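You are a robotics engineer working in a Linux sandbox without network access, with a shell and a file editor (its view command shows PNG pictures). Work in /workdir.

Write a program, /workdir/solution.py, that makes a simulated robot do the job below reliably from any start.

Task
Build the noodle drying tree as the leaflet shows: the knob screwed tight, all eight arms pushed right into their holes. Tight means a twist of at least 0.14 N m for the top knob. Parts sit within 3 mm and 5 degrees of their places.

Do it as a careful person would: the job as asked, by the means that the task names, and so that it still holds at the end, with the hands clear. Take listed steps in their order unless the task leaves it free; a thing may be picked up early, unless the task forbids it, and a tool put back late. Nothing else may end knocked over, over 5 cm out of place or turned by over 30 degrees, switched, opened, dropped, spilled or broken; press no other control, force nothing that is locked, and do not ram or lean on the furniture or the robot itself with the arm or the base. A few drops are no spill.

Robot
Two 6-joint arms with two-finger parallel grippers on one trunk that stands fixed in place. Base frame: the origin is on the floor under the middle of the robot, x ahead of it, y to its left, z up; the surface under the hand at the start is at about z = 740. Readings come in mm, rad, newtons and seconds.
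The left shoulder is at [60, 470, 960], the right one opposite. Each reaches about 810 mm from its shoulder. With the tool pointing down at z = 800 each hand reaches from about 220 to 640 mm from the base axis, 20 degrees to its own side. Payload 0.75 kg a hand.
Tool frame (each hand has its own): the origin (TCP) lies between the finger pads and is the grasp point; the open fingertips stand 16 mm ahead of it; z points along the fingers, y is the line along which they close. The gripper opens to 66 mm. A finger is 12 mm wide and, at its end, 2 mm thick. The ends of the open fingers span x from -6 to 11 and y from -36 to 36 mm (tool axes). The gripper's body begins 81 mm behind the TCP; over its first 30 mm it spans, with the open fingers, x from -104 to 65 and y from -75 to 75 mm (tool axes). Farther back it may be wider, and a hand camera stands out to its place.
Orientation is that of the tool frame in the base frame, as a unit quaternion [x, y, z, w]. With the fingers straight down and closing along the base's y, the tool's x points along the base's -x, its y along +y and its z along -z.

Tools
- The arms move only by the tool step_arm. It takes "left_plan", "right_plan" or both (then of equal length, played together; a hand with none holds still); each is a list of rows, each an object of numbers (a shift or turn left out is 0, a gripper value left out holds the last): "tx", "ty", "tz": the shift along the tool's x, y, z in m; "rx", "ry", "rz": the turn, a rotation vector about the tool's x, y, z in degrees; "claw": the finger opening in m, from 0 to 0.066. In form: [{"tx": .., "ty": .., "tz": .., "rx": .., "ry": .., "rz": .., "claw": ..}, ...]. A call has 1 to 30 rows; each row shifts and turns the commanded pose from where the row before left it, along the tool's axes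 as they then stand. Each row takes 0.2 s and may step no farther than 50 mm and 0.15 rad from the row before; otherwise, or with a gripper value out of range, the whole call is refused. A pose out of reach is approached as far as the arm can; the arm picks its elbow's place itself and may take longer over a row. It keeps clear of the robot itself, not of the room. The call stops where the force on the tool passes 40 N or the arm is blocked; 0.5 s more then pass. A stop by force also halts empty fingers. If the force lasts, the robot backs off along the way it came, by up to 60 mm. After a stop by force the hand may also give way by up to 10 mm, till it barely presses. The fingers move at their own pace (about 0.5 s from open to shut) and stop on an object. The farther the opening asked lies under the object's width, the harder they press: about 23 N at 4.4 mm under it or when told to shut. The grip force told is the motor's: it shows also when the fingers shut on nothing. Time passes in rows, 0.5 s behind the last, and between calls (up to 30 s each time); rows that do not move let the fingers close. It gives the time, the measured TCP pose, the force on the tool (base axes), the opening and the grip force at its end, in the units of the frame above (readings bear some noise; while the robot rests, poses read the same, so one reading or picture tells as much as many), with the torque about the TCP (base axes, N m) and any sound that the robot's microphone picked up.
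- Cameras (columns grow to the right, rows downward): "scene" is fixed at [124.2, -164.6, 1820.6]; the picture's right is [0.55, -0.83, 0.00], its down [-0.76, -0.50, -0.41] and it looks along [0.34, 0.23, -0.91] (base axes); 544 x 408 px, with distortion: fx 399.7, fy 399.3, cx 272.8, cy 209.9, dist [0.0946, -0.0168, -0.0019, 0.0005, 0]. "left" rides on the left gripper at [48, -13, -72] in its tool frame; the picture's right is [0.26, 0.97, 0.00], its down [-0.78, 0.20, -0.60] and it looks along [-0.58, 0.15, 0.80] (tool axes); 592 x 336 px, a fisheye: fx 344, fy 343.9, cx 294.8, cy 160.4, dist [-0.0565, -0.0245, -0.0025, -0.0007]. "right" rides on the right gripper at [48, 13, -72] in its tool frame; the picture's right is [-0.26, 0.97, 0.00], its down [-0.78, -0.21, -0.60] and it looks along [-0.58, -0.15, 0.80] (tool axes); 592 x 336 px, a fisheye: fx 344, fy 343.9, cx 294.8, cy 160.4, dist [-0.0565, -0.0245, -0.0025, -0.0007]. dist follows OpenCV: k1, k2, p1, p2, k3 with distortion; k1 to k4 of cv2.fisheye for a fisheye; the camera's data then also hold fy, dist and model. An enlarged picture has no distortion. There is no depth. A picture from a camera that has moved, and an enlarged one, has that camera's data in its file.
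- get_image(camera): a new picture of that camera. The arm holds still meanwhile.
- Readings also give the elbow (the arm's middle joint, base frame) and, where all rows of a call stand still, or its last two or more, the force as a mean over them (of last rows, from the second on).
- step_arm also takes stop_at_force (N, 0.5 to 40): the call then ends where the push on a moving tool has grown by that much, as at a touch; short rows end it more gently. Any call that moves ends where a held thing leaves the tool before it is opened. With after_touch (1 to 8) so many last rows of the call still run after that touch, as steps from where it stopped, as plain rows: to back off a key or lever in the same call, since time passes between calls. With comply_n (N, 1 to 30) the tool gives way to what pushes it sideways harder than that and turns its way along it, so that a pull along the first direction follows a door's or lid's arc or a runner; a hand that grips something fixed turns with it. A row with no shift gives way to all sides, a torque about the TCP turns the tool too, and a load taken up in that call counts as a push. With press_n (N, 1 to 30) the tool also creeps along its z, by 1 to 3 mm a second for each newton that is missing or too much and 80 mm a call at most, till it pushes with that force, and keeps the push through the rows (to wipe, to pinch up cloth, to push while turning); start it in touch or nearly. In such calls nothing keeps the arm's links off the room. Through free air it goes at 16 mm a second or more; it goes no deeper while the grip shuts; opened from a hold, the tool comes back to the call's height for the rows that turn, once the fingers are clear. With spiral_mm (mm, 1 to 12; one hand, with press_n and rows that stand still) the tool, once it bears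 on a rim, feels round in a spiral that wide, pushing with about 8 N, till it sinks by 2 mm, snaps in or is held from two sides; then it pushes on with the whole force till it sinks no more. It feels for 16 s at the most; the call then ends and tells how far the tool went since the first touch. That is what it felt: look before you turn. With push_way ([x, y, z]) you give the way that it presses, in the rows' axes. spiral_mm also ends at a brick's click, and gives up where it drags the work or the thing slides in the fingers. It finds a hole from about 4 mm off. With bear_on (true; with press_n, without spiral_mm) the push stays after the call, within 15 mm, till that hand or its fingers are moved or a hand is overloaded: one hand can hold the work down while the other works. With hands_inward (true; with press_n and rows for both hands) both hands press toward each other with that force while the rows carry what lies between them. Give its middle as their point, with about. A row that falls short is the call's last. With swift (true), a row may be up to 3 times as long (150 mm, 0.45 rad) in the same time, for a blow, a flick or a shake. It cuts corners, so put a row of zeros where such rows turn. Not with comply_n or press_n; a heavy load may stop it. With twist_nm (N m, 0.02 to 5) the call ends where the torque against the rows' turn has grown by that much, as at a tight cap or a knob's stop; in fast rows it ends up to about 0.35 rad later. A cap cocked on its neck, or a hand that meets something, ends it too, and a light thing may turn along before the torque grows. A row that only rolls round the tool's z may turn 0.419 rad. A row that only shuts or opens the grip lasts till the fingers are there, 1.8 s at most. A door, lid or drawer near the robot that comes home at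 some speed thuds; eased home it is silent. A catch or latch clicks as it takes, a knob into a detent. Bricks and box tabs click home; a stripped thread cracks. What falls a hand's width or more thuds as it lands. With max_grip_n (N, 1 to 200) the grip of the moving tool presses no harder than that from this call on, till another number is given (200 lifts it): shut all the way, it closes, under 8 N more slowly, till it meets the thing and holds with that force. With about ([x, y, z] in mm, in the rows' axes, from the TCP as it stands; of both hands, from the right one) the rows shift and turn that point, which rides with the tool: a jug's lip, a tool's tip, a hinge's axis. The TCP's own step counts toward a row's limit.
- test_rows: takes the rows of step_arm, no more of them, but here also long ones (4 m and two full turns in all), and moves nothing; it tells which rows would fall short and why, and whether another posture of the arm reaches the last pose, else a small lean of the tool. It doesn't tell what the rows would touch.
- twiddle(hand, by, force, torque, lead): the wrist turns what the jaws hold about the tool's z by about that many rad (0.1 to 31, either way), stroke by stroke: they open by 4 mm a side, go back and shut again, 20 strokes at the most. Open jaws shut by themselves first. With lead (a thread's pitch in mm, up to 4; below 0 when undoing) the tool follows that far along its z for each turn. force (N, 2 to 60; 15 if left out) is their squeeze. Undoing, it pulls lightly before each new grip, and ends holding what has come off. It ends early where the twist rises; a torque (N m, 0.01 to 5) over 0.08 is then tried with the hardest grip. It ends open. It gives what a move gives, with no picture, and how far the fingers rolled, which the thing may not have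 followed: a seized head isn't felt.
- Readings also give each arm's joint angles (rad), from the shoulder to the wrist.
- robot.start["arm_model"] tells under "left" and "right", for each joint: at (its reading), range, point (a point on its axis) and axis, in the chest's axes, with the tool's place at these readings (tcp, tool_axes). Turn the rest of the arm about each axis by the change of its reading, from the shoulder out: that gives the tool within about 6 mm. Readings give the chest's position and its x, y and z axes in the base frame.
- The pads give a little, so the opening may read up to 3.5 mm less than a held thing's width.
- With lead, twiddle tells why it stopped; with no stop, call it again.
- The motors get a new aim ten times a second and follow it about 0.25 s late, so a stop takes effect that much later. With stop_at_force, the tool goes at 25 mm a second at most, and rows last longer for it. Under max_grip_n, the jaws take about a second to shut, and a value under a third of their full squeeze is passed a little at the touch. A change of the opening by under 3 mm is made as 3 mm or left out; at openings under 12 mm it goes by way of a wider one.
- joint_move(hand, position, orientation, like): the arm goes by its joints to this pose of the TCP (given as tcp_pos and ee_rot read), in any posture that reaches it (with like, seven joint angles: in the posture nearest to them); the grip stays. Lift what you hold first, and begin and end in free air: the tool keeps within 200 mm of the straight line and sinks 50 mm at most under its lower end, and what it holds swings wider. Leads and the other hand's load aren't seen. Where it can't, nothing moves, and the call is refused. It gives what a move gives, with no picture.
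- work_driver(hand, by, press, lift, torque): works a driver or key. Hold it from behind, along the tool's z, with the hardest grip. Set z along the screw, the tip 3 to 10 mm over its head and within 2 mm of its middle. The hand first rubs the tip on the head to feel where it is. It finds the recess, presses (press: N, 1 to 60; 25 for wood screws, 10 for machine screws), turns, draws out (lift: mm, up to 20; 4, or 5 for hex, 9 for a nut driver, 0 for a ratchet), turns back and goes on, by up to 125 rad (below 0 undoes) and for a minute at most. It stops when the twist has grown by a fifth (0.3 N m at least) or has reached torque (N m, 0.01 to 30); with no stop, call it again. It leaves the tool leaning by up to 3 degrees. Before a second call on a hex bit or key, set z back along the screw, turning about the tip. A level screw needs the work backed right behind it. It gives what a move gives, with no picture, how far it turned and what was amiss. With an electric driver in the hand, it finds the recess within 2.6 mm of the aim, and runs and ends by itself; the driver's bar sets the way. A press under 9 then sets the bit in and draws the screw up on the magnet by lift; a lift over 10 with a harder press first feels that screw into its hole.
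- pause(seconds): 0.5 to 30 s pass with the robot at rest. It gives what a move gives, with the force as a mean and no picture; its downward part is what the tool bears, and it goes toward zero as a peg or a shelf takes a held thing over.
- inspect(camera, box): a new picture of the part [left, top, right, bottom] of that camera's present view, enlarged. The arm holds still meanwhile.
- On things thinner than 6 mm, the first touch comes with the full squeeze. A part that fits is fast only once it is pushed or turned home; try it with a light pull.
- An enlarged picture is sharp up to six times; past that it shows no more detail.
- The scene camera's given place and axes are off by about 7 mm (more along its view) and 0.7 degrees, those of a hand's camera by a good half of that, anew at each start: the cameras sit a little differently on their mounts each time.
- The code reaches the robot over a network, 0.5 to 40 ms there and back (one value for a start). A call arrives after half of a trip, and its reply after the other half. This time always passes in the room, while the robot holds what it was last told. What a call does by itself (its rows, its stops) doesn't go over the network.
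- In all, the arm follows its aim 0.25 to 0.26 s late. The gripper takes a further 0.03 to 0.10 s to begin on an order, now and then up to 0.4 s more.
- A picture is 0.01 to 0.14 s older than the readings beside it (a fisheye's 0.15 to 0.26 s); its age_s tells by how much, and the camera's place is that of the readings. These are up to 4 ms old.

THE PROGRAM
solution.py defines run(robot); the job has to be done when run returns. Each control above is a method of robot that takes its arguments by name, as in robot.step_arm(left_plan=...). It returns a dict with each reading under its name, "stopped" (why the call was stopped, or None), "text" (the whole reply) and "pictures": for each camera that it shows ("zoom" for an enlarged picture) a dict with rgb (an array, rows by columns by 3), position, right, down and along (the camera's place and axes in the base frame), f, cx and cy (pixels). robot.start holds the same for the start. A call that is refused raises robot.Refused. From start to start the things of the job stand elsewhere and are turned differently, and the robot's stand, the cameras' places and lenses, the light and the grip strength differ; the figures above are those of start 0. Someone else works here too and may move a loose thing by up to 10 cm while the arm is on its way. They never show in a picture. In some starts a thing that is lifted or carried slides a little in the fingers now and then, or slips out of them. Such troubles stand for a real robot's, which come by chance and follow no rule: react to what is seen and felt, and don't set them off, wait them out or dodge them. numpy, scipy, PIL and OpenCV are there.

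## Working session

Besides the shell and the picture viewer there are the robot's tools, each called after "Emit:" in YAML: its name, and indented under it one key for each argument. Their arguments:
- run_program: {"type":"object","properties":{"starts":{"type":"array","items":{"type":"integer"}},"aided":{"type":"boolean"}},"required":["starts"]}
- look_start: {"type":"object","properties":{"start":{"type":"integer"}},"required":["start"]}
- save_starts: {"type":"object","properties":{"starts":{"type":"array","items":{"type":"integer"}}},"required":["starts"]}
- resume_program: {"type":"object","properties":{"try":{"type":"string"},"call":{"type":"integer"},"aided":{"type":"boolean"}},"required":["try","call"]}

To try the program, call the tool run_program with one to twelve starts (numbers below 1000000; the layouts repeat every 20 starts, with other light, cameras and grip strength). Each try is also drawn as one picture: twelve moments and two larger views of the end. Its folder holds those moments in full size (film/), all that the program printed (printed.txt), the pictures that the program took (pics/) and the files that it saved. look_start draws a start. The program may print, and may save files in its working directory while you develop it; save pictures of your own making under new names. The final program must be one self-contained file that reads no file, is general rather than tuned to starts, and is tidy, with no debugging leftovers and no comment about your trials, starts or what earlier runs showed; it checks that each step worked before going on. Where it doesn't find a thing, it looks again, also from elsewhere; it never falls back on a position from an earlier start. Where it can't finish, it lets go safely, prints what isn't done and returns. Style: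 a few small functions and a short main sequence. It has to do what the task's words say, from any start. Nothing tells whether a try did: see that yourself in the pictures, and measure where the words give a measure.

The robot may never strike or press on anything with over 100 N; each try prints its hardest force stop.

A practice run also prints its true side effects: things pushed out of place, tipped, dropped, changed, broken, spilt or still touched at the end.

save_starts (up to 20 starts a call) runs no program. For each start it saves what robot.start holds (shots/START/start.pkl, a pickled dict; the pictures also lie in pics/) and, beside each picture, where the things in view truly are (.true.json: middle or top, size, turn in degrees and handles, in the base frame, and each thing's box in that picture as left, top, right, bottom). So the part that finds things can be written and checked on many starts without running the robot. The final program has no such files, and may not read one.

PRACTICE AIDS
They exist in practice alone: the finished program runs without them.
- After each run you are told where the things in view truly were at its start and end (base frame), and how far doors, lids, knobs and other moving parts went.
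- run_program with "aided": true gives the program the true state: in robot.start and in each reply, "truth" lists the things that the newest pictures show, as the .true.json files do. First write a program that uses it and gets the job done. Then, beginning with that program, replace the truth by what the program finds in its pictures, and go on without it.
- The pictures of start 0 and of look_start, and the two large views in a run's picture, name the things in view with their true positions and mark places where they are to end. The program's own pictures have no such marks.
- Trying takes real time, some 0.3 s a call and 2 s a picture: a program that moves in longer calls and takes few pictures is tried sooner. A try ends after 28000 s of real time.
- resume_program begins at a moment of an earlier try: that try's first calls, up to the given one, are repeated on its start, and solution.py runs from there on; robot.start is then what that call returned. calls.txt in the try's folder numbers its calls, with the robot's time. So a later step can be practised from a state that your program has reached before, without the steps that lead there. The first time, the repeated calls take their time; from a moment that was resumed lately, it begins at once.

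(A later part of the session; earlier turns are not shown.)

```bash
cd /workdir; cat src/10_geometry.py src/20_parts.py src/30_vision.py
```

```text
"""Builds the noodle drying tree with two arms.

The parts are found by fitting their outlines to the edges in the pictures. The arms
are calibrated on the same outlines. One hand then places each part while the other
hand's camera watches. Units: mm, rad and N, unless a name says degrees.
"""
import heapq
import itertools
from contextlib import contextmanager, suppress
from copy import copy
from functools import cache, cached_property

import cv2
import numpy as np
from scipy.spatial import ConvexHull
from scipy.spatial.transform import Rotation

TABLE = 740.0
UP = np.array([0.0, 0.0, 1.0])
DEG = np.pi / 180


class Trouble(Exception):
    """A step did not work out."""


class Unseen(Trouble):
    """The pictures do not show a thing where it should be."""


class Hopeless(Exception):
    """Something cannot be done, however often it is tried."""


# ---------------------------------------------------------------- poses

def turn(v):
    return cv2.Rodrigues(np.asarray(v, float))[0]


def turn_of(R):
    return Rotation.from_matrix(R).as_rotvec()


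def yawed(angle):
    return turn([0, 0, angle])


def pose(p=(0, 0, 0), R=None):
    T = np.eye(4)
    T[:3, 3] = p
    if R is not None:
        T[:3, :3] = R
    return T


def twist(x):
    return pose(x[:3], turn(x[3:6]))


def nudged(T, x):
    """T shifted by x[:3] and turned about its origin by x[3:], in base axes."""
    return pose(T[:3, 3] + x[:3], turn(x[3:6]) @ T[:3, :3])


def slid(T, x):
    """T shifted by x[:2] in the level and turned about the vertical by x[2]."""
    return nudged(T, [x[0], x[1], 0, 0, 0, x[2]])


def lifted(T, height):
    return pose(height * UP) @ T


def gap_to(A, B):
    return np.r_[B[:3, 3] - A[:3, 3], turn_of(B[:3, :3] @ A[:3, :3].T)]


def inv(T):
    return pose(-T[:3, :3].T @ T[:3, 3], T[:3, :3].T)


def apply(T, points):
    return np.asarray(points, float) @ T[:3, :3].T + T[:3, 3]


def norm(v):
    return np.linalg.norm(v, axis=-1)


def unit(v):
    return v / np.linalg.norm(v, axis=-1, keepdims=True)


def bearing(v):
    return np.arctan2(v[1], v[0])


def wrap(angle, period=2 * np.pi):
    return (angle + period / 2) % period - period / 2


def pointing(azimuth, lean):
    """Tool axes with level jaws: fingers down, then raised by lean toward azimuth."""
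    return yawed(azimuth) @ turn([0, np.pi - lean, 0])


def around(point, radius):
    return point + radius * np.r_[np.eye(3), -np.eye(3)]


def backed(T, distance):
    return T @ pose([0, 0, -distance])


def level_span(a, b):
    return norm((a - b)[..., :2])


def aligning(a, b):
    """The least turn that takes direction a to direction b."""
    axis = np.cross(a, b)
    return turn(axis / (norm(axis) + 1e-12) * np.arctan2(norm(axis), a @ b))


# ---------------------------------------------------------------- shapes

class Solid:
    """A convex body, as bounding planes and as points on its surface."""

    def __init__(self, corners):
        self.corners = np.array(corners, float)
        self.hull = ConvexHull(self.corners)
        self.planes = np.unique(self.hull.equations.round(4), axis=0)
        self.middle = self.corners.mean(0)
        self.radius = norm(self.corners - self.middle).max()

    @cached_property
    def skin(self):
        points, step = [], max(5.0, self.radius / 12)
        for a, b, c in self.corners[self.hull.simplices]:
            n = int(max(norm(a - b), norm(b - c), norm(c - a)) / step) + 1
            points += [a + (b - a) * i / n + (c - a) * j / n for i in range(n + 1) for j in range(n + 1 - i)]
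        points = np.vstack([self.corners, points])
        return points[np.unique(np.round(points / step), axis=0, return_index=True)[1]]

    def heights(self, points):
        return points @ self.planes[:, :3].T + self.planes[:, 3]

    def hides(self, eye, points):
        ways, middle = unit(points - eye), self.middle - eye
        if not len(points) or middle @ middle - np.max(ways @ middle, initial=0) ** 2 > self.radius ** 2:
            return np.zeros(len(points), bool)
        a, b = self.heights(points) + 0.1, self.heights(eye) + 0.1
        cut = a / (a - b + 1e-12)
        enters = np.where(a > 0, np.where(b > 0, 2, cut), 0).max(1)
        return enters < np.where((a <= 0) & (b > 0), cut, 1).min(1)


class Shape:
    """Straight edges, rings and round walls that show in pictures, and solids that hide them."""

    def __init__(self, lines=(), rings=(), walls=(), solids=()):
        self.lines, self.rings, self.walls, self.solids = list(lines), list(rings), list(walls), list(solids)

    def __add__(self, other):
        return Shape(self.lines + other.lines, self.rings + other.rings,
                     self.walls + other.walls, self.solids + other.solids)

    def bulk(self):
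        return Shape(solids=self.solids)

    @cached_property
    def corners(self):
        return np.vstack([solid.corners for solid in self.solids])

    @cached_property
    def skin(self):
        return np.vstack([solid.skin for solid in self.solids])

    def outline(self, eye, step):
        """Points on the edges as seen from eye, and the edges' directions there."""
        lines, limbs = list(self.lines), []
        for z0, r0, z1, r1 in self.walls:
            cosine = (r0 - (r0 - r1) / (z1 - z0) * (eye[2] - z0)) / (norm(eye[:2]) + 1e-9)
            limb = np.arccos(np.clip(cosine, -1, 1))
            if limbs and limbs[-1][0] == (z0, r0) and abs(limb - limbs[-1][1]) > 0.01:
                arc = np.linspace(limbs[-1][1], limb, int(abs(limb - limbs[-1][1]) * 8) + 2)
                spans = [[(a, z0, r0), (b, z0, r0)] for a, b in zip(arc, arc[1:])]
            else:
                spans = []
            spans += [[(limb, z0, r0), (limb, z1, r1)]] * int(abs(cosine) < 1)
            lines += [[yawed(bearing(eye) + side * a) @ [r, 0, z] for a, z, r in span] for span in spans for side in (1, -1)]
            limbs.append(((z1, r1), limb))
        points, ways = [np.zeros((0, 3))], [np.zeros((0, 3))]
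        for a, b in np.reshape(np.array(lines, float), (-1, 2, 3)):
            n = int(np.clip(norm(b - a) / step, 1, 250))
            points.append(a + (b - a) * (np.arange(n)[:, None] + 0.5) / n)
            ways.append(np.tile(unit(b - a), (n, 1)))
        for T, r in self.rings:
            a = np.linspace(0, 2 * np.pi, int(np.clip(2 * np.pi * r / step, 10, 250)), endpoint=False)
            points.append(apply(T, np.c_[r * np.cos(a), r * np.sin(a), 0 * a]))
            ways.append(np.c_[-np.sin(a), np.cos(a), 0 * a] @ T[:3, :3].T)
        return np.vstack(points), np.vstack(ways)

    def distance(self, points):
        """How near the points come to the solids; below zero inside, never overrated."""
        least = 40.0
        for solid in self.solids:
            away = points - solid.middle
            near = points[np.einsum('ij,ij->i', away, away) < (solid.radius + max(least, 0)) ** 2]
            if len(near):
                least = min(least, solid.heights(near).max(1).min())
        return least


def box(xs, ys, zs):
    return Shape(solids=[Solid(list(itertools.product(xs, ys, zs)))])


def frame(width, depth, z):
    corners = np.array([[1, 1, 1], [-1, 1, 1], [-1, -1, 1], [1, -1, 1]]) * [width / 2, depth / 2, z]
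    return Shape([(corners[i - 1], corners[i]) for i in range(4)])


def block(width, depth, z0, z1):
    low, high = frame(width, depth, z0), frame(width, depth, z1)
    uprights = Shape([(a[0], b[0]) for a, b in zip(low.lines, high.lines)])
    return low + high + uprights + box((-width / 2, width / 2), (-depth / 2, depth / 2), (z0, z1))


def rings(*levels):
    return Shape(rings=[(pose([0, 0, z]), r) for z, r in levels])


def turned(*profile):
    """A round body from its (z, radius) profile, without rims."""
    a = np.linspace(0, 2 * np.pi, 32, endpoint=False)
    corners = np.vstack([np.c_[r * np.cos(a), r * np.sin(a), z + 0 * a] for z, r in profile])
    return Shape(walls=[p + q for p, q in zip(profile, profile[1:])], solids=[Solid(corners)])


def drum(height, radius):
    profile = (-height / 2, radius), (height / 2, radius)
    return turned(*profile) + rings(*profile)


# ---------------------------------------------------------------- the parts and the hand

def hole_pose(angle):
    """A side hole's mouth in its hub's frame, z pointing out."""
    return pose(R=yawed(angle)) @ pose([30, 0, 0], turn([0, np.pi / 2, 0]))


def hub(first_hole):
    holes = [(backed(hole_pose(first_hole + k * np.pi / 2), 0.05), 5.7) for k in range(4)]
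    return drum(24, 30) + frame(14.4, 14.4, 12) + frame(14.4, 14.4, -12) + Shape(rings=holes)


def sleeve(height):
    return drum(height, 16) + rings((height / 2, 11), (-height / 2, 11))


FIRST_HOLE = {'dark hub': 0.0, 'red hub': np.pi / 4}
KNOB_PROFILE = (-14.5, 9.8), (-3.5, 15.0), (7.5, 15.0), (14.5, 9.0)
SHAPES = {
    'parts board': block(260, 290, -4, 4),
    'dowel board': block(200, 290, -4, 4),
    'base': block(150, 150, -8, 16) + block(146, 146, -16, -8).bulk() + frame(15.8, 15.8, 16),
    'post': block(13.75, 13.75, -114.5, 98.5) + turned((98.5, 2.8), (114, 2.8)),
    'long sleeve': sleeve(100),
    'dark hub': hub(FIRST_HOLE['dark hub']),
    'short sleeve': sleeve(40),
    'red hub': hub(FIRST_HOLE['red hub']),
    'washer': drum(9, 20) + rings((4.5, 3.3), (-4.5, 3.3)),
    'knob': turned(*KNOB_PROFILE) + rings(*KNOB_PROFILE, (-14.5, 3.3)),
    'dowel': turned((-70, 3.2), (-67.7, 4.5), (67.7, 4.5), (70, 3.2)) + rings((-70, 3.2), (70, 3.2)),
}
DOWEL_END = turned((60, 4.5), (67.7, 4.5), (70, 3.2)) + rings((70, 3.2))
# The post's two cradles and the dowels' two rails stand on their boards.
SHAPES['parts board'] += box((-70, -60), (103, 127), (4, 18)) + box((60, 70), (103, 127), (4, 18))
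SHAPES['dowel board'] += box((-49, -41), (-133, 133), (4, 19)) + box((41, 49), (-133, 133), (4, 19))


def half_length(kind):
    return -SHAPES[kind].corners[:, 2].min()


def finger(side):
    """One finger, y counted from its pad."""
    levels = (16, -1, 10, 2), (-36, -24, 29, 22), (-50, -32, 33, 25), (-58, -28, 28, 25), (-75, -23, 23, 25)
    return Shape(solids=[Solid([(x, side * y, z) for z, x0, x1, thick in levels for x in (x0, x1) for y in (0, thick)])])


def finger_edges(side):
    edges = [(-1.5, 0, 14.8), (-20.5, 5.3, -39.2)], [(-1.5, 0, 14.8), (9.5, 0, 14.8)], [(9.5, 2, 14.8), (15.6, 15.9, -16.9)]
    return Shape([np.array(edge) * [1, side, 1] for edge in edges])


FINGERTIP = np.array([10.5, 0, 15.5])
FINGERS = {side: finger(side) for side in (1, -1)}
FINGER_EDGES = {side: finger_edges(side) for side in (1, -1)}
PALM = {side: box((-27, 27), (-76, 76), (-106, -73)) + box((-38, 30), (-32, 32), (-230, -100))
        + box((-104, -42), (-24, 24), (-135, -86)) + box((42, 66), lens_housing, (-88, -66))
        for side, lens_housing in (('left', (-27, -3)), ('right', (3, 27)))}
FOREARM_SHAPE = box((-320, 25), (-35, 35), (-30, 30))


class Thing:
    """A part or board. T is its pose in the base frame, z along its axis; it rides on its carrier.

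    One that is not sure has been seen from afar only; one that has entered is started in its seat.
    """

    def __init__(self, kind, T, sure=True):
        self.kind, self.shape, self.carrier, self.place = kind, SHAPES[kind], None, T
        self.sure, self.entered, self.attempts, self.taken_from = sure, False, 0, None

    @property
    def corners(self):
        return apply(self.T, self.shape.corners)

    @property
    def T(self):
        return self.carrier.T @ self.place if self.carrier else self.place

    @T.setter
    def T(self, T):
        place = inv(self.carrier.T) @ T if self.carrier else T
        self.place = pose(place[:3, 3], turn(turn_of(place[:3, :3])))

    @property
    def at(self):
        return self.T[:3, 3]

    @property
    def axis(self):
        return self.T[:3, 2]

    @property
    def pivot(self):
        """The point in its own frame that it tips about: a seated part's foot, else the middle."""
        return pose([0, 0, -half_length(self.kind) * isinstance(self.carrier, Thing)])

    def ride_on(self, carrier):
        T = self.T
        self.carrier = carrier
        self.T = T

    def level_out(self, within=np.pi):
        """Take the axis to be upright or level, if it is that nearly so."""
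        exact = unit(self.axis * (UP if abs(self.axis[2]) > 0.7 else 1 - UP))
        if exact @ self.axis > np.cos(within):
            self.T = pose(self.at, aligning(self.axis, exact) @ self.T[:3, :3])

    def rides_on(self, carrier):
        return self.carrier is carrier or (isinstance(self.carrier, Thing) and self.carrier.rides_on(carrier))

# ---------------------------------------------------------------- pictures

RED, GREEN, BLUE = range(3)
LAB_WEIGHTS = np.float32([1, 1.5, 1.5])
# Bevels and glare shift whole edges, so an outline is placed no better than this, however many points it has.
EDGE_BIAS = 0.1
# The share of an outline that has to find an edge, where a thing is expected.
SEEN = 0.25


class Lens:
    def __init__(self, picture):
        self.size = np.array(picture['rgb'].shape[1::-1])
        self.f = np.array([picture['f'], picture.get('fy', picture['f'])])
        self.c = np.array([picture['cx'], picture['cy']])
        self.model, self.dist = picture.get('model'), picture.get('dist')
        axes = np.column_stack([picture['right'], picture['down'], picture['along']])
        self.told = pose(picture['position'], Rotation.from_matrix(axes).as_matrix())

    def pixels(self, points):
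        """Where points given in the camera's frame show."""
        x = points[..., :2] / np.maximum(points[..., 2:], 1e-3)
        r2, k = np.sum(x * x, -1, keepdims=True) + 1e-12, self.dist
        if self.model == 'fisheye':
            t = np.minimum(np.arctan(np.sqrt(r2)), 1.25)
            x = x * t * np.polyval([k[3], k[2], k[1], k[0], 1], t * t) / np.sqrt(r2)
        return x * self.f + self.c

    def shows(self, pixels, margin=3):
        return np.all((pixels > margin) & (pixels < self.size - 1 - margin), -1)

    def window(self, points):
        """The box to enlarge for a look at points given in the camera's frame."""
        pixels = self.pixels(points)
        low, high = pixels.min(0), pixels.max(0)
        half = max((high - low).max() / 2, self.size[0] / 12)
        middle = np.clip((low + high) / 2, 12, self.size - 12)
        return [int(v) for v in np.r_[np.maximum(middle - half, 0), np.minimum(middle + half, self.size)]]


class View(Lens):
    """A picture; T is the best guess of its camera's pose, screens are the robot's parts in it."""

    def __init__(self, picture, T=None, screens=()):
        super().__init__(picture)
        self.picture, self.screens = picture, list(screens)
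        self.T = self.told if T is None else T

    @cached_property
    def lab(self):
        lab = cv2.cvtColor(self.picture['rgb'].astype(np.float32) / 255, cv2.COLOR_RGB2Lab)
        return cv2.GaussianBlur(lab * LAB_WEIGHTS, (0, 0), 0.8)

    def shrunk(self, factor, hidden=()):
        """A coarser copy, with the shapes at the hidden poses (base frame) as further screens."""
        size = np.round(self.size / (factor if factor > 1.2 else 1)).astype(int)
        f, c = self.f * size / self.size, (self.c + 0.5) * size / self.size - 0.5
        rgb = cv2.resize(self.picture['rgb'], size, interpolation=cv2.INTER_AREA)
        return View(dict(self.picture, rgb=rgb, f=f[0], fy=f[1], cx=c[0], cy=c[1]), self.T,
                    self.screens + [(shape, inv(self.T) @ T) for shape, T in hidden])

    def pixels_of(self, points):
        return self.pixels(apply(inv(self.T), points))

    @cached_property
    def clear(self):
        """1 where no screen blocks the view, else 0."""
        clear = np.pad(np.ones(self.size[::-1] - 4, np.float32), 2)
        for shape, M in self.screens:
            for solid in shape.solids:
                points = apply(M, solid.skin)
                pixels = self.pixels(points[points[:, 2] > 15])
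                if len(pixels):
                    cv2.fillConvexPoly(clear, cv2.convexHull(np.int32(pixels)), 0)
        return clear

    def outline(self, shape, M, others=(), step=4.0):
        """The visible edge points of a shape at M (camera frame), their pixels and normals."""
        eye = inv(M)[:3, 3]
        points, ways = shape.outline(eye, step * max(norm(eye), 70) / self.f[0])
        seen = apply(M, points)
        keep = (seen[:, 2] > 15) & self.shows(self.pixels(seen))
        for other, N in [(shape, M), *others, *(self.screens if shape.solids else ())]:
            if other.solids and keep.any():
                N = inv(N)
                for solid in other.solids:
                    keep[keep] = ~solid.hides(N[:3, 3], apply(N, seen[keep]))
        pixels = self.pixels(seen[keep])
        along = unit(self.pixels(seen[keep] + 0.1 * ways[keep] @ M[:3, :3].T) - pixels + 1e-9)
        return points[keep], pixels, along[:, ::-1] * [1, -1]

    def edges_near(self, pixels, normals, reach):
        """The four strongest edges across each outline point: their offsets and how sure they are."""
        steps = np.arange(-np.ceil(reach) - 2, np.ceil(reach) + 3)
        line = pixels[:, None] + normals[:, None] * steps[:, None]
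        along = normals[:, None, ::-1] * [1, -1]
        profile = sum(cv2.remap(self.lab, np.float32(line + side * along), None, cv2.INTER_LINEAR,
                                borderMode=cv2.BORDER_REPLICATE) for side in (-1.5, 0, 1.5)) / 3
        slope = norm(profile[:, 2:] - profile[:, :-2]) / 2
        a, b, c = slope[:, :-2], slope[:, 1:-1], slope[:, 2:]
        peaks = np.where((b >= a) & (b > c), b, 0)
        offsets = steps[2:-2] + np.clip(0.5 * (a - c) / np.minimum(a - 2 * b + c, -1e-6), -0.5, 0.5)
        best = np.argsort(-peaks, 1)[:, :4]
        peaks = np.take_along_axis(peaks, best, 1)
        sure = peaks ** 2 / (peaks ** 2 + 1.2 ** 2) * np.sqrt(peaks / (peaks[:, :1] + 1e-6))
        return np.take_along_axis(offsets, best, 1), sure


class Plan:
    """Views laid flat on the level z and averaged: the colours, and the edges by their direction."""

    def __init__(self, views, low, high, z, grain, hidden=()):
        x, y = np.meshgrid(np.arange(low[0], high[0], grain), np.arange(low[1], high[1], grain))
        self.grain, self.points = grain, np.stack([x, y, z + 0 * x], -1)
        self.colours, self.edges, self.cover = 0, 0, 0
        for view in views:
            view = view.shrunk(grain * view.f[0] / norm(self.points.mean((0, 1)) - view.T[:3, 3]), hidden)
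            seen = apply(inv(view.T), self.points)
            pixels = np.float32(view.pixels(seen))
            lab = cv2.remap(view.lab, pixels, None, cv2.INTER_LINEAR)
            clear = cv2.erode(cv2.remap(view.clear, pixels, None, cv2.INTER_NEAREST), None) * (seen[..., 2] > 0.5 * norm(seen))
            weight = np.float32(clear * (view.T[2, 3] - z) ** 2 / norm(seen) ** 3 * 400)
            gx, gy = (cv2.Sobel(lab, cv2.CV_32F, *d) / 8 for d in ((1, 0), (0, 1)))
            xx, xy, yy = ((a * b).sum(2) for a, b in ((gx, gx), (gx, gy), (gy, gy)))
            sure, angle = weight * (xx + yy) / (xx + yy + 6), 0.5 * np.arctan2(2 * xy, xx - yy)
            self.edges += np.array([sure * np.cos(angle - np.float32(k * np.pi / 12)) ** 12 for k in range(12)])
            self.colours += lab * weight[..., None]
            self.cover += weight
        self.colours /= self.cover[..., None] + 1e-6
        self.edges = np.array([cv2.GaussianBlur(edges / (self.cover + 0.1), (0, 0), 0.8) for edges in self.edges])

    def tint(self, more, less):
        """How much more there is of one colour channel than of another."""
        rgb = cv2.cvtColor(self.colours / LAB_WEIGHTS, cv2.COLOR_Lab2RGB) + 0.02
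        return np.log(rgb[..., more] / rgb[..., less]).clip(max=1)

    def rises(self, values):
        """For 24 directions: how surely the values rise that way."""
        gx, gy = (cv2.Sobel(values, cv2.CV_32F, *d) / 8 for d in ((1, 0), (0, 1)))
        scale = cv2.erode(np.float32(self.cover > 0.05), None) / np.sqrt(gx ** 2 + gy ** 2 + 0.03 ** 2)
        return np.array([scale * (gx * np.cos(a) + gy * np.sin(a)) for a in np.arange(24) * np.pi / 12])

    def scores(self, edges, points, ways):
        """For each place, how well the edges bear out an outline that is set down there."""
        steps = np.round(points[:, :2] / self.grain).astype(int)
        kinds = np.round(bearing(ways.T) / np.pi * 12 + 6).astype(int) % len(edges)
        rim, (rows, columns) = np.abs(steps).max(), self.cover.shape
        edges = np.pad(edges, [(0, 0), (rim, rim), (rim, rim)])
        return sum(edges[k, v:v + rows, u:u + columns] for k, (u, v) in zip(kinds, steps + rim)) / len(points)


def fit(pairs, model, spread, reaches, x=None):
    """Fit parameters x, each known beforehand to its spread, so that outlines lie on edges.

    pairs holds (view, shape), and model(x) gives each shape's pose in its view's frame.
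    Returns x and, for each pair, the share of its outline that found an edge and the outline's length.
    """
    spread = np.asarray(spread, float)
    x = np.zeros(len(spread)) if x is None else np.array(x, float)
    found, count = np.zeros(len(pairs)), np.zeros(len(pairs))
    for reach in reaches:
        poses, seen = model(x), []
        for i, (view, shape) in enumerate(pairs):
            others = [(s, N) for k, ((v, s), N) in enumerate(zip(pairs, poses)) if v is view and k != i and shape.solids]
            points, pixels, normals = view.outline(shape, poses[i], others)
            if len(points):
                seen.append((i, points, pixels, normals, *view.edges_near(pixels, normals, reach)))
        if not seen:
            break
        offsets, sure = (np.vstack([s[k] for s in seen]) for k in (4, 5))
        slopes = []
        for step in np.diag(spread) * 1e-4:
            moved = model(x + step) if step.max() > 1e-9 else poses
            slopes.append(np.concatenate([
                np.zeros(len(points)) if np.array_equal(moved[i], poses[i])
                else np.sum((pairs[i][0].pixels(apply(moved[i], points)) - pixels) * normals, 1) * 1e4
                for i, points, pixels, normals, _, _ in seen]))
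        J, start = np.transpose(slopes), x
        owner = np.concatenate([np.full(len(s[1]), s[0]) for s in seen])
        count = np.bincount(owner, minlength=len(pairs))
        bias = (count * [(EDGE_BIAS * view.f[0] / max(norm(M[:3, 3]), 70)) ** 2 for (view, _), M in zip(pairs, poses)])[owner, None]
        for width in reach * np.array([0.6, 0.5, 0.4, 0.35, 0.3, 0.3]):
            miss = offsets - (J @ ((x - start) / spread))[:, None]
            likely = sure * np.exp(-0.5 * (miss / width) ** 2)
            weight = likely / (likely.sum(1, keepdims=True) + 0.15) / (2 * width ** 2 + bias)
            x = x + spread * np.linalg.solve((J.T * weight.sum(1)) @ J + np.eye(len(x)),
                                             J.T @ (weight * miss).sum(1) - x / spread)
        found = np.bincount(owner, likely.max(1), len(pairs)) / np.maximum(count, 1)
    return x, found, count
```

```bash
cd /workdir; cat src/40_arm.py src/50_workshop.py
```

```text
# ---------------------------------------------------------------- the arms

UPPER_ARM, FOREARM, HAND, ELBOW_BEND = 305.8, 300.0, 199.7, 0.1963
TOOL_AXES = turn([0, np.pi / 2, 0])
# How far a joint's command has to lead it against friction, for a falling and a rising angle.
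LEAD = np.array([[-0.12, -1.8, -0.78, -0.1, -0.3, -0.15], [0.16, -0.2, -0.1, 0.15, 0.2, 0.15]]) * DEG
JITTER = np.array([0.05, 0.17, 0.12, 0.08, 0.08, 0.1]) * DEG
LEAST_MOVE = np.array([0.04, 0.04, 0.05, 0.15, 0.1, 0.2]) * DEG
ROW_KEYS = 'tx', 'ty', 'tz', 'rx', 'ry', 'rz'
OPEN = 66.0
# How far the joints stay from their stops: in plans, and in the moves that are then made.
PLANNED_SPARE, LEAST_SPARE = 0.06, 0.015


def strain(q):
    """How awkward a posture is: near full stretch, near a straight wrist, or twisted."""
    return 0.15 / max(q[2] - 0.2, 0.01) + 0.15 / max(abs(q[4]) - 0.12, 0.01) + 0.15 * (q[3] ** 2 + 0.5 * q[5] ** 2)


class Arm:
    """One arm. Calibration sets the offsets of its joints, its shoulder's mount and its camera's."""

    def __init__(self, robot, side, readings):
        self.robot, self.side, self.readings = robot, side, readings
        self.sign = 1 if side == 'left' else -1
        self.mirror = np.array([self.sign, 1, 1, self.sign, 1, self.sign])
        model = readings['arm_model'][side]
        self.used = [j for j, (low, high) in enumerate(model['range']) if high > low]
        self.limits = np.array(model['range'])[self.used].T
        self.shoulder = np.round(np.add(readings['chest position'], model['point'][1]))
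        self.rest = np.array([-0.7 * self.sign, -0.5, 2.2, 0.0, 1.2, 0.0])
        self.offset, self.mount = np.zeros(6), pose(self.shoulder)
        self.picture = readings['pictures'][side]
        self.camera = self.told_camera = inv(self.told) @ Lens(self.picture).told
        self.forget_aim()

    def forget_aim(self):
        """After a stop, the robot goes on from where the arm stands."""
        self.extra_lead = np.zeros((2, 6))
        self.command = self.aim(self.q)

    def aim(self, q, ways=0):
        """The command that takes each joint to q as it falls (-1) or rises (1), or that holds it there (0)."""
        lead = LEAD * [1, 0.72 + np.sin(q[1] + ELBOW_BEND), 1, 1, 1, 1] + self.extra_lead
        return q - self.offset + lead.mean(0) + ways * (lead[1] - lead[0]) / 2

    def reading(self, name):
        return np.array(self.readings[f'{self.side}_{name}'])

    def angles(self, told):
        """The motors' angles, refined by a told tool pose. The right arm's are mirrored."""
        read = self.reading('joint angles')[self.used] * self.mirror
        fine = min(self.postures(self.mount @ pose(-self.shoulder) @ told), key=lambda q: norm(q - read), default=read)
        return fine if norm(fine - read) < 0.1 else read

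    @property
    def told(self):
        return pose(self.reading('tcp_pos'), Rotation.from_quat(self.reading('ee_rot')).as_matrix())

    @property
    def q(self):
        return self.angles(self.told) + self.offset

    @property
    def T(self):
        return self.forward(self.q)

    @property
    def gap(self):
        return float(self.reading('finger_gap'))

    def forearm(self, q):
        """The forearm's pose at the wrist, x along it."""
        waist, upper = yawed(-q[0]), q[1] + ELBOW_BEND
        axes = waist @ turn([0, q[1] + q[2] - np.pi / 2, 0])
        return self.mount @ pose(UPPER_ARM * waist @ [np.sin(upper), 0, np.cos(upper)] + FOREARM * axes[:, 0], axes)

    def forward(self, q):
        wrist = turn([-q[3], 0, 0]) @ turn([0, q[4], 0]) @ turn([-q[5], 0, 0])
        return self.forearm(q) @ pose(HAND * wrist[:, 0], wrist @ TOOL_AXES)

    def postures(self, T):
        """The two postures that put the tool at T, or none."""
        w = (T[:3, 3] - HAND * T[:3, 2] - self.mount[:3, 3]) @ self.mount[:3, :3]
        span = norm(w)
        if not 120 < span < UPPER_ARM + FOREARM - 3:
            return []
        at_shoulder = np.arccos((UPPER_ARM ** 2 + span ** 2 - FOREARM ** 2) / (2 * UPPER_ARM * span))
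        at_elbow = np.arccos((UPPER_ARM ** 2 + FOREARM ** 2 - span ** 2) / (2 * UPPER_ARM * FOREARM))
        q = [-bearing(w), np.arccos(w[2] / span) - at_shoulder - ELBOW_BEND, np.pi - at_elbow + ELBOW_BEND]
        M = self.forearm(q)[:3, :3].T @ T[:3, :3] @ TOOL_AXES.T
        return [np.array(q + [-np.arctan2(s * M[1, 0], -s * M[2, 0]), s * np.arccos(np.clip(M[0, 0], -1, 1)),
                              -np.arctan2(s * M[0, 1], s * M[0, 2])]) for s in (1, -1)]

    def ranges(self, spare=PLANNED_SPARE):
        return self.limits + self.offset + [[spare], [-spare]]

    def solve(self, T, near=None, spare=PLANNED_SPARE):
        """The posture for T within the joints' ranges: the easiest one, or that nearest to near."""
        low, high = self.ranges(spare)
        return min((q for q in self.postures(T) if np.all((q > low) & (q < high))),
                   key=lambda q: strain(q) if near is None else norm(q - near), default=None)

    def viewing(self, point, azimuth, dip, distance, roll):
        """The posture in which the camera looks at a point, in that azimuth and that steeply down."""
        along = yawed(azimuth) @ [np.cos(dip), 0, -np.sin(dip)]
        R = turn(roll * along) @ pointing(azimuth, np.pi / 2 - dip) @ aligning(self.camera[:3, 2], UP)
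        return self.solve(pose(point - distance * along - R @ self.camera[:3, 3], R))

    def straight(self, q, T, step, spare=PLANNED_SPARE):
        """The postures on a straight line from posture q to the tool pose T, or None."""
        start, path = self.forward(q), [q]
        gap = gap_to(start, T)
        count = int(max(norm(gap[:3]), 300 * norm(gap[3:])) / step) + 1
        for k in range(1, count + 1):
            path.append(self.solve(nudged(start, gap * k / count), path[-1], spare))
            if path[-1] is None or abs(path[-1][4]) < 0.04 + spare or np.abs(path[-1] - path[-2]).max() > 0.25 + step / 60:
                return None
        return path[1:]

    def body(self, q, gap):
        """The arm's shapes and their poses."""
        T = self.forward(q)
        fingers = [(FINGERS[side], T @ pose([0, side * gap / 2, 0])) for side in (1, -1)]
        return fingers + [(PALM[self.side], T), (FOREARM_SHAPE, self.forearm(q))]

    def call(self, name, **options):
        try:
            reply = getattr(self.robot, name)(**options)
        except self.robot.Refused as refusal:
            self.forget_aim()
            raise Trouble(f'the {self.side} arm refused: {refusal}')
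        self.readings.update(reply)
        return reply

    def rows_to(self, command):
        before, self.command = self.command, command
        for count in itertools.count(1):
            poses = [self.forward(before + (command - before) * k / count) for k in range(count + 1)]
            steps = [inv(A) @ B for A, B in zip(poses, poses[1:])]
            steps = np.array([np.r_[D[:3, 3] / 1000, turn_of(D[:3, :3]) / DEG] for D in steps])
            if norm(steps[:, :3]).max() < 0.049 and norm(steps[:, 3:]).max() < 8.4:
                return [dict(zip(ROW_KEYS, map(float, step))) for step in steps]

    def play(self, rows, **options):
        for k in range(0, len(rows), 30):
            reply = self.call('step_arm', **{f'{self.side}_plan': rows[k:k + 30]}, **options)
            if reply['stopped'] or 'out of reach' in reply['text']:
                self.forget_aim()
                raise Trouble(f"the {self.side} arm fell short: {reply['stopped'] or 'out of reach'}")

    def swing(self, q):
        """Go by the joints. This gets past a straight wrist, and ends the drift that relative rows build up."""
        self.extra_lead, like = np.zeros((2, 6)), np.zeros(7)
        self.command = self.aim(q)
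        T, like[self.used] = pose(self.shoulder) @ inv(self.mount) @ self.forward(self.command), self.command * self.mirror
        reply = self.call('joint_move', hand=self.side, position=T[:3, 3].tolist(), like=like.tolist(),
                          orientation=Rotation.from_matrix(T[:3, :3]).as_quat().tolist())
        if reply['stopped']:
            self.forget_aim()
            raise Trouble(f"the {self.side} arm fell short: {reply['stopped']}")

    def follow(self, path, learn=0.0):
        """Run through postures, leading each joint by its friction. In free air, learn that lead from the miss."""
        rows, start = [], self.q
        moving = np.abs(np.array(path) - start).max(0) > LEAST_MOVE
        for before, q in zip([start, *path], path):
            ways = moving * np.sign(q - before)
            for p in [q] if rows else [before, q]:
                rows += self.rows_to(self.aim(p, ways))
        self.play(rows + [{}] * 2)
        self.extra_lead += learn * np.array([ways < 0, ways > 0]) * np.clip(path[-1] - self.q, -0.01, 0.01)

    def glide(self, T, step=12.0, learn=0.0):
        path = self.straight(self.q, T, step, LEAST_SPARE)
        if path is None:
            raise Trouble(f'out of reach for the {self.side} arm')
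        self.follow(path, learn)

    def settle(self, T, tries=6, tip=np.eye(4), along=1.0):
        """Bring the tool to T by short moves. The miss counts at the tip, a pose in the tool's frame; along weighs its z.

        A stiff joint jumps as it starts, so it is held wherever the others can make up for it.
        """
        def miss(q):
            return gap_to(np.eye(4), inv(T @ tip) @ self.forward(q) @ tip) * [1, 1, along, 50, 50, 50]

        for k in range(tries):
            q, options = self.q, []
            J = np.transpose([miss(q + 1e-4 * step) - miss(q) for step in np.eye(6)]) / 1e-4
            for free in itertools.product([1], (0, 1), (0, 1), [1], [1], [1]):
                change = -np.linalg.solve((J * free).T @ (J * free) + 100 * np.eye(6), (J * free).T @ miss(q))
                options.append((np.hypot(norm(miss(q + change)), np.linalg.norm(J * free * JITTER)), change))
            expected, change = min(options, key=lambda option: option[0])
            if norm(miss(q)) < expected + 0.1 * k:
                break
            self.follow([q + change * share for share in (0.5, 1)], 0.5)

    def relax(self):
        """Aim between the leads, where friction holds the arm still."""
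        self.play(self.rows_to(self.aim(self.q)))

    def roll(self, to, step=0.4, **options):
        """Turn the last joint alone. Returns why it was stopped, if it was."""
        count = int(abs(to - self.command[5]) / step) + 1
        rows = [{'rz': float((self.command[5] - to) / count / DEG)}] * count
        stopped = self.call('step_arm', **{f'{self.side}_plan': rows}, **options)['stopped']
        self.command = np.r_[self.command[:5], to]
        if stopped:
            self.forget_aim()
        return stopped

    def set_gap(self, gap):
        self.play([{'claw': float(np.clip(gap, 0, OPEN)) / 1000}, {}])

# ---------------------------------------------------------------- the workshop

TUCKED = -0.35, 1.5
HOLDING = np.array([0.0, -0.2, 1.85, 0.0, 1.3, 0.0])
# Shifts of the tool: up, toward the shoulder, back along the fingers and to the side.
WAYS_OUT = np.array([(70, 0, 0, 0), (0, 0, 70, 0), (150, 40, 0, 0), (60, 0, 120, 0), (230, 100, 0, 0), (100, 180, 0, 0),
                     (50, 20, 0, 120), (50, 20, 0, -120), (200, 150, 0, 130), (200, 150, 0, -130)])


def spread(mm, degrees):
    """Spreads for a pose; each may be one number or three, in base axes."""
    return np.r_[np.broadcast_to(mm, 3), np.broadcast_to(degrees, 3) * DEG] + 1e-6


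class Room:
    """What one arm and its load have to keep clear of as things stand now, or with the other arm in the posture beside."""

    def __init__(self, shop, arm, without=(), beside=None):
        self.arm, partner = arm, shop.partner(arm)
        self.floor = min([TABLE] + [t.corners[:, 2].min() for t in without])
        self.load = [(t.shape, inv(arm.T) @ t.T) for t in shop.things if t.rides_on(arm)]
        standing = [(t.shape, t.T) for t in shop.things if not t.rides_on(arm) and t not in without] + shop.keep_out
        self.large = [(shape, inv(T)) for shape, T in standing if shape.solids[0].radius > 100]
        self.points = np.vstack([apply(T, shape.skin) for shape, T in standing] + [np.zeros((1, 3))])
        body = partner.body(partner.q, partner.gap) if beside is None else partner.body(beside, 0)
        self.partner = np.vstack([apply(T, shape.skin) for shape, T in body])

    def make_way(self, shift):
        """Leave the other arm room to make that shift."""
        self.partner = np.r_[self.partner, self.partner + shift]

    def clearance(self, q, gap, loaded=False):
        least, tool = 100.0, self.arm.forward(q)
        for shape, T in self.arm.body(q, gap) + [(shape, tool @ grip) for shape, grip in self.load if loaded]:
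            corners, back = apply(T, shape.corners), inv(T)
            least = min(least, corners[:, 2].min() - self.floor, shape.distance(apply(back, self.points)),
                        shape.distance(apply(back, self.partner)) - 10,
                        *(large.distance(apply(N, corners)) for large, N in self.large))
        return least

    def ways_out(self, q):
        """Postures to pass on leaving q: raised, drawn in, backed off, to the side, or with the arm tucked up."""
        T = self.arm.forward(q)
        inward = unit((self.arm.shoulder - T[:3, 3]) * [1, 1, 0])
        ways = np.array([UP, inward, -T[:3, 2], np.cross(UP, inward)])
        found = [self.arm.solve(pose(shift @ ways) @ T, q, spare=-0.5) for shift in WAYS_OUT]
        found = [p.clip(*self.arm.ranges()) for p in found if p is not None]
        return found + [np.r_[q[0] + swing, TUCKED, q[3:]] for swing in (0, -0.4, 0.4)]

    def route(self, goal, gap, margin=25):
        """Postures between which the arm can swing to the goal, by the shortest free way; or None."""
        arm = self.arm
        nodes = [goal, arm.q, *self.ways_out(goal), *self.ways_out(arm.q)]
        room = cache(lambda k: self.clearance(nodes[k], gap, True))

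        def is_free(a, b):
            steps = between(arm, nodes[a], nodes[b], 20)
            return (b == 1 or room(b) > 0.8 * margin) and all(
                self.clearance(steps[k], gap, True) > min(margin, room(a) - 2 + 3 * k, room(b) - 2 + 3 * (len(steps) - 1 - k))
                for k in sorted(range(len(steps)), key=lambda k: k % 5))

        ways, left = [(0, 0, [0])], set(range(len(nodes)))
        while ways:
            _, length, way = heapq.heappop(ways)
            if way[-1] in left and (len(way) == 1 or is_free(*way[-2:])):
                if way[-1] == 1:
                    return [nodes[k] for k in way[::-1]]
                left.remove(way[-1])
                for k in left:
                    further = length + 0.3 + norm(nodes[k] - nodes[way[-1]])
                    heapq.heappush(ways, (further + norm(nodes[k] - nodes[1]), further, way + [k]))
        return None


def between(arm, a, b, step):
    """Postures from a to b, about step apart at the tool."""
    ways = [gap_to(arm.forward(a + (b - a) * s), arm.forward(a + (b - a) * (s + 0.25))) for s in (0, 0.25, 0.5, 0.75)]
    length = max(sum(max(norm(way[:3]), 250 * norm(way[3:])) for way in ways), 150 * np.abs(b - a).max())
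    count = int(np.ceil(length / step - 0.01))
    return [a + (b - a) * (k + 1) / count for k in range(count)]


def hidden_share(screens, eye, points):
    return np.any([solid.hides(apply(inv(T), eye), apply(inv(T), points)) for shape, T in screens for solid in shape.solids], 0).mean()


def placed(view):
    """A hand's view, placed by its arm's calibration."""
    q = view.angles + view.arm.offset
    view.T = view.arm.forward(q) @ view.arm.camera
    view.screens = [(shape, inv(view.T) @ T) for shape, T in view.arm.body(q, view.gap)[:2] + view.beside]
    return view


class Workshop:
    """The two arms and what is known of the things on the table."""

    def __init__(self, robot):
        self.robot, readings = robot, dict(robot.start)
        self.left, self.right = Arm(robot, 'left', readings), Arm(robot, 'right', readings)
        self.things, self.keep_out, self.table_edge = [], [], 0.0
        self.last_seen, self.ruled_out = [], {}

    def partner(self, arm):
        return self.right if arm is self.left else self.left

    def nearest_first(self, point):
        return sorted((self.left, self.right), key=lambda arm: norm(arm.shoulder - point))

    def all(self, kind):
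        return [thing for thing in self.things if thing.kind == kind]

    def __getitem__(self, kind):
        return self.all(kind)[0]

    def loose(self):
        return [thing for thing in self.things if thing.carrier is None]

    def load(self, arm):
        return next((thing for thing in self.things if thing.carrier is arm), None)

    def lose(self, part):
        self.things.remove(part)
        self.last_seen = [part.at]

    def room_at(self, points, things, overhang=0):
        """How far points on the table are from its near edge, from the zones to keep out of and from these things."""
        shapes = [(thing.shape, thing.T) for thing in things] + self.keep_out
        sides = [ConvexHull(apply(T, shape.corners)[:, :2]).equations for shape, T in shapes]
        return np.min([points[..., 0] + overhang - self.table_edge] + [(points[..., :2] @ s[:, :2].T + s[:, 2]).max(-1) for s in sides], 0)

    def park(self, arm):
        """Put an arm out of the way; one that holds a part stays over the table."""
        rest = HOLDING if self.load(arm) else arm.rest
        if np.abs(arm.q - rest).max() > 0.2:
            self.travel(arm, rest)

    def travel(self, arm, goal):
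        """Swing the arm to a posture by a free way."""
        if goal is None:
            raise Trouble(f'out of reach for the {arm.side} arm')
        room = Room(self, arm)
        route = room.route(goal, arm.gap) or room.route(goal, arm.gap, 12) or room.route(goal, arm.gap, 3)
        if route is None:
            raise Trouble(f'no free way for the {arm.side} arm')
        arm.swing(arm.q)
        steps = [q for a, b in zip(route, route[1:]) for q in between(arm, a, b, 6)]
        for straight_wrist, stretch in itertools.groupby(steps, key=lambda q: abs(q[4]) < 0.16):
            stretch = list(stretch)
            if straight_wrist:
                arm.swing(stretch[-1])
            else:
                eased = 0.5 - 0.5 * np.cos(np.linspace(0, np.pi, len(stretch) // 4 + 3)[1:])
                arm.follow([stretch[k] for k in np.round(eased * (len(stretch) - 1)).astype(int)])

    def look(self, arm, points=None):
        """A view from the arm's camera, enlarged around the points if there are any."""
        arm.call('pause', seconds=0.5)
        if points is None:
            picture = self.robot.get_image(camera=arm.side)['pictures'][arm.side]
        else:
            window = Lens(arm.picture).window(apply(inv(arm.T @ arm.camera), points))
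            picture = self.robot.inspect(camera=arm.side, box=window)['pictures']['zoom']
        view = View(picture)
        view.arm, view.points, view.angles, view.gap = arm, points, arm.angles(view.told @ inv(arm.told_camera)), arm.gap
        view.poses = {thing: thing.T @ inv(thing.place) for thing in self.things}
        partner = self.partner(arm)
        view.beside = partner.body(partner.q, partner.gap)
        return placed(view)

    def look_again(self, view):
        """A new view from where that one was taken, and placed as it is."""
        again = self.look(view.arm, view.points)
        again.T = view.T @ inv(view.told) @ again.told
        return again

    def refine(self, views, loose, shaky=(), reach=6.0):
        """Fit the poses of the loose things {thing: spread}, carriers first, and of the shaky views' cameras.

        Returns, for each thing, the share of its outline that found an edge.
        """
        things, shaky = list(loose), list(shaky)
        poses = [thing.T for thing in things]
        then = [[view.poses[t] @ t.place if isinstance(t.carrier, Arm) else t.T for t in things] for view in views]
        hidden = [(t.shape, t.T) for t in self.things if t not in loose]

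        def moved(stood, x):
            shifts = {}
            for thing, T, dx in zip(things, stood, x.reshape(-1, 6)):
                shifts[thing] = shifts.get(thing.carrier, np.eye(4)) @ nudged(T @ thing.pivot, dx) @ inv(T @ thing.pivot)
            return [shifts[thing] @ T for thing, T in zip(things, stood)]

        def model(x):
            sway = dict(zip(shaky, x.reshape(-1, 6)[len(things):]))
            cameras = [inv(nudged(view.T, sway[view]) if view in sway else view.T) for view in views]
            return [camera @ T for camera, stood in zip(cameras, then) for T in moved(stood, x)]

        spreads = np.concatenate([*loose.values()] + [spread(1.5, 0.3)] * len(shaky))
        x = None
        for grain, reaches in (reach / 10, (10, 7, 5)), (reach / 25, (7, 4)), (reach / 60, (5, 3, 2.5)):
            coarse = [v.shrunk(grain * v.f[0] / max(min(norm(gap_to(v.T, T)[:3]) for T in poses), 80), hidden) for v in views]
            x, found, count = fit([(v, t.shape) for v in coarse for t in things], model, spreads, reaches, x)
        for thing, T in zip(things, moved(poses, x)):
            thing.T = T
        for view, dx in zip(shaky, x.reshape(-1, 6)[len(things):]):
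            view.T = nudged(view.T, dx)
        found, count = (a.reshape(len(views), -1).sum(0) for a in (found * count, count))
        return dict(zip(things, found / (count + 10)))

    def watch(self, arm, points, azimuth, dip, distance, subjects=(), unlike=()):
        """Bring the arm's camera to look at some points, as nearly as it can in that azimuth and that steeply down.

        The azimuth counts from the shoulder's bearing, inward. The direction differs from those of the views unlike.
        The other hand is left room to go on with a part that it holds.
        """
        partner, room, options = self.partner(arm), Room(self, arm), []
        point, gap = np.mean(points, 0), arm.gap if self.load(arm) else OPEN
        if held := self.load(partner):
            room.make_way(-40 * held.axis)
            room.make_way(retreat(partner, held))
        for aside, steeper, farther, roll in itertools.product(range(-75, 76, 15), (0, -10, -22, -35, 12, 25), (0, 50, 110), (0, 30, -30)):
            heading = bearing(point - arm.shoulder) - arm.sign * (azimuth + aside) * DEG
            q = arm.viewing(point, heading, (dip + steeper) * DEG, distance + farther, roll * DEG)
            if q is not None and abs(q[4]) > 0.2 and dip + steeper > -8:
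                options.append((0.5 * strain(q) + abs(aside) / 20 + abs(steeper) / 15 + farther / 70 + abs(roll) / 80, q))
        screens = partner.body(partner.q, partner.gap) + [(t.shape, t.T) for t in self.things if t not in subjects]
        spots = [[p for p in around(middle, 14) if all(shape.distance(apply(inv(T), [p])) > 1 for shape, T in screens)]
                 or [middle + 14 * UP] for middle in points]
        postures = [q for _, q in sorted(options, key=lambda option: option[0])]

        @cache
        def flaws(k):
            eye = (arm.forward(postures[k]) @ arm.camera)[:3, 3]
            alike = max([abs(unit(eye - point) @ unit(view.T[:3, 3] - point)) - 0.68 for view in unlike] + [0])
            hidden = max(hidden_share(screens + arm.body(postures[k], OPEN)[:2], eye, group) for group in spots)
            return int((hidden + 4 * alike) / 0.34)

        free = (q for grade in range(3) for k, q in enumerate(postures) if flaws(k) == grade and room.clearance(q, gap, True) > 20)
        for q in itertools.islice(free, 12):
            if room.route(q, arm.gap, 12):
                self.travel(arm, q)
                return arm.set_gap(gap) if gap - arm.gap > 3 else None
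        raise Trouble(f'no place for the {arm.side} camera')
```

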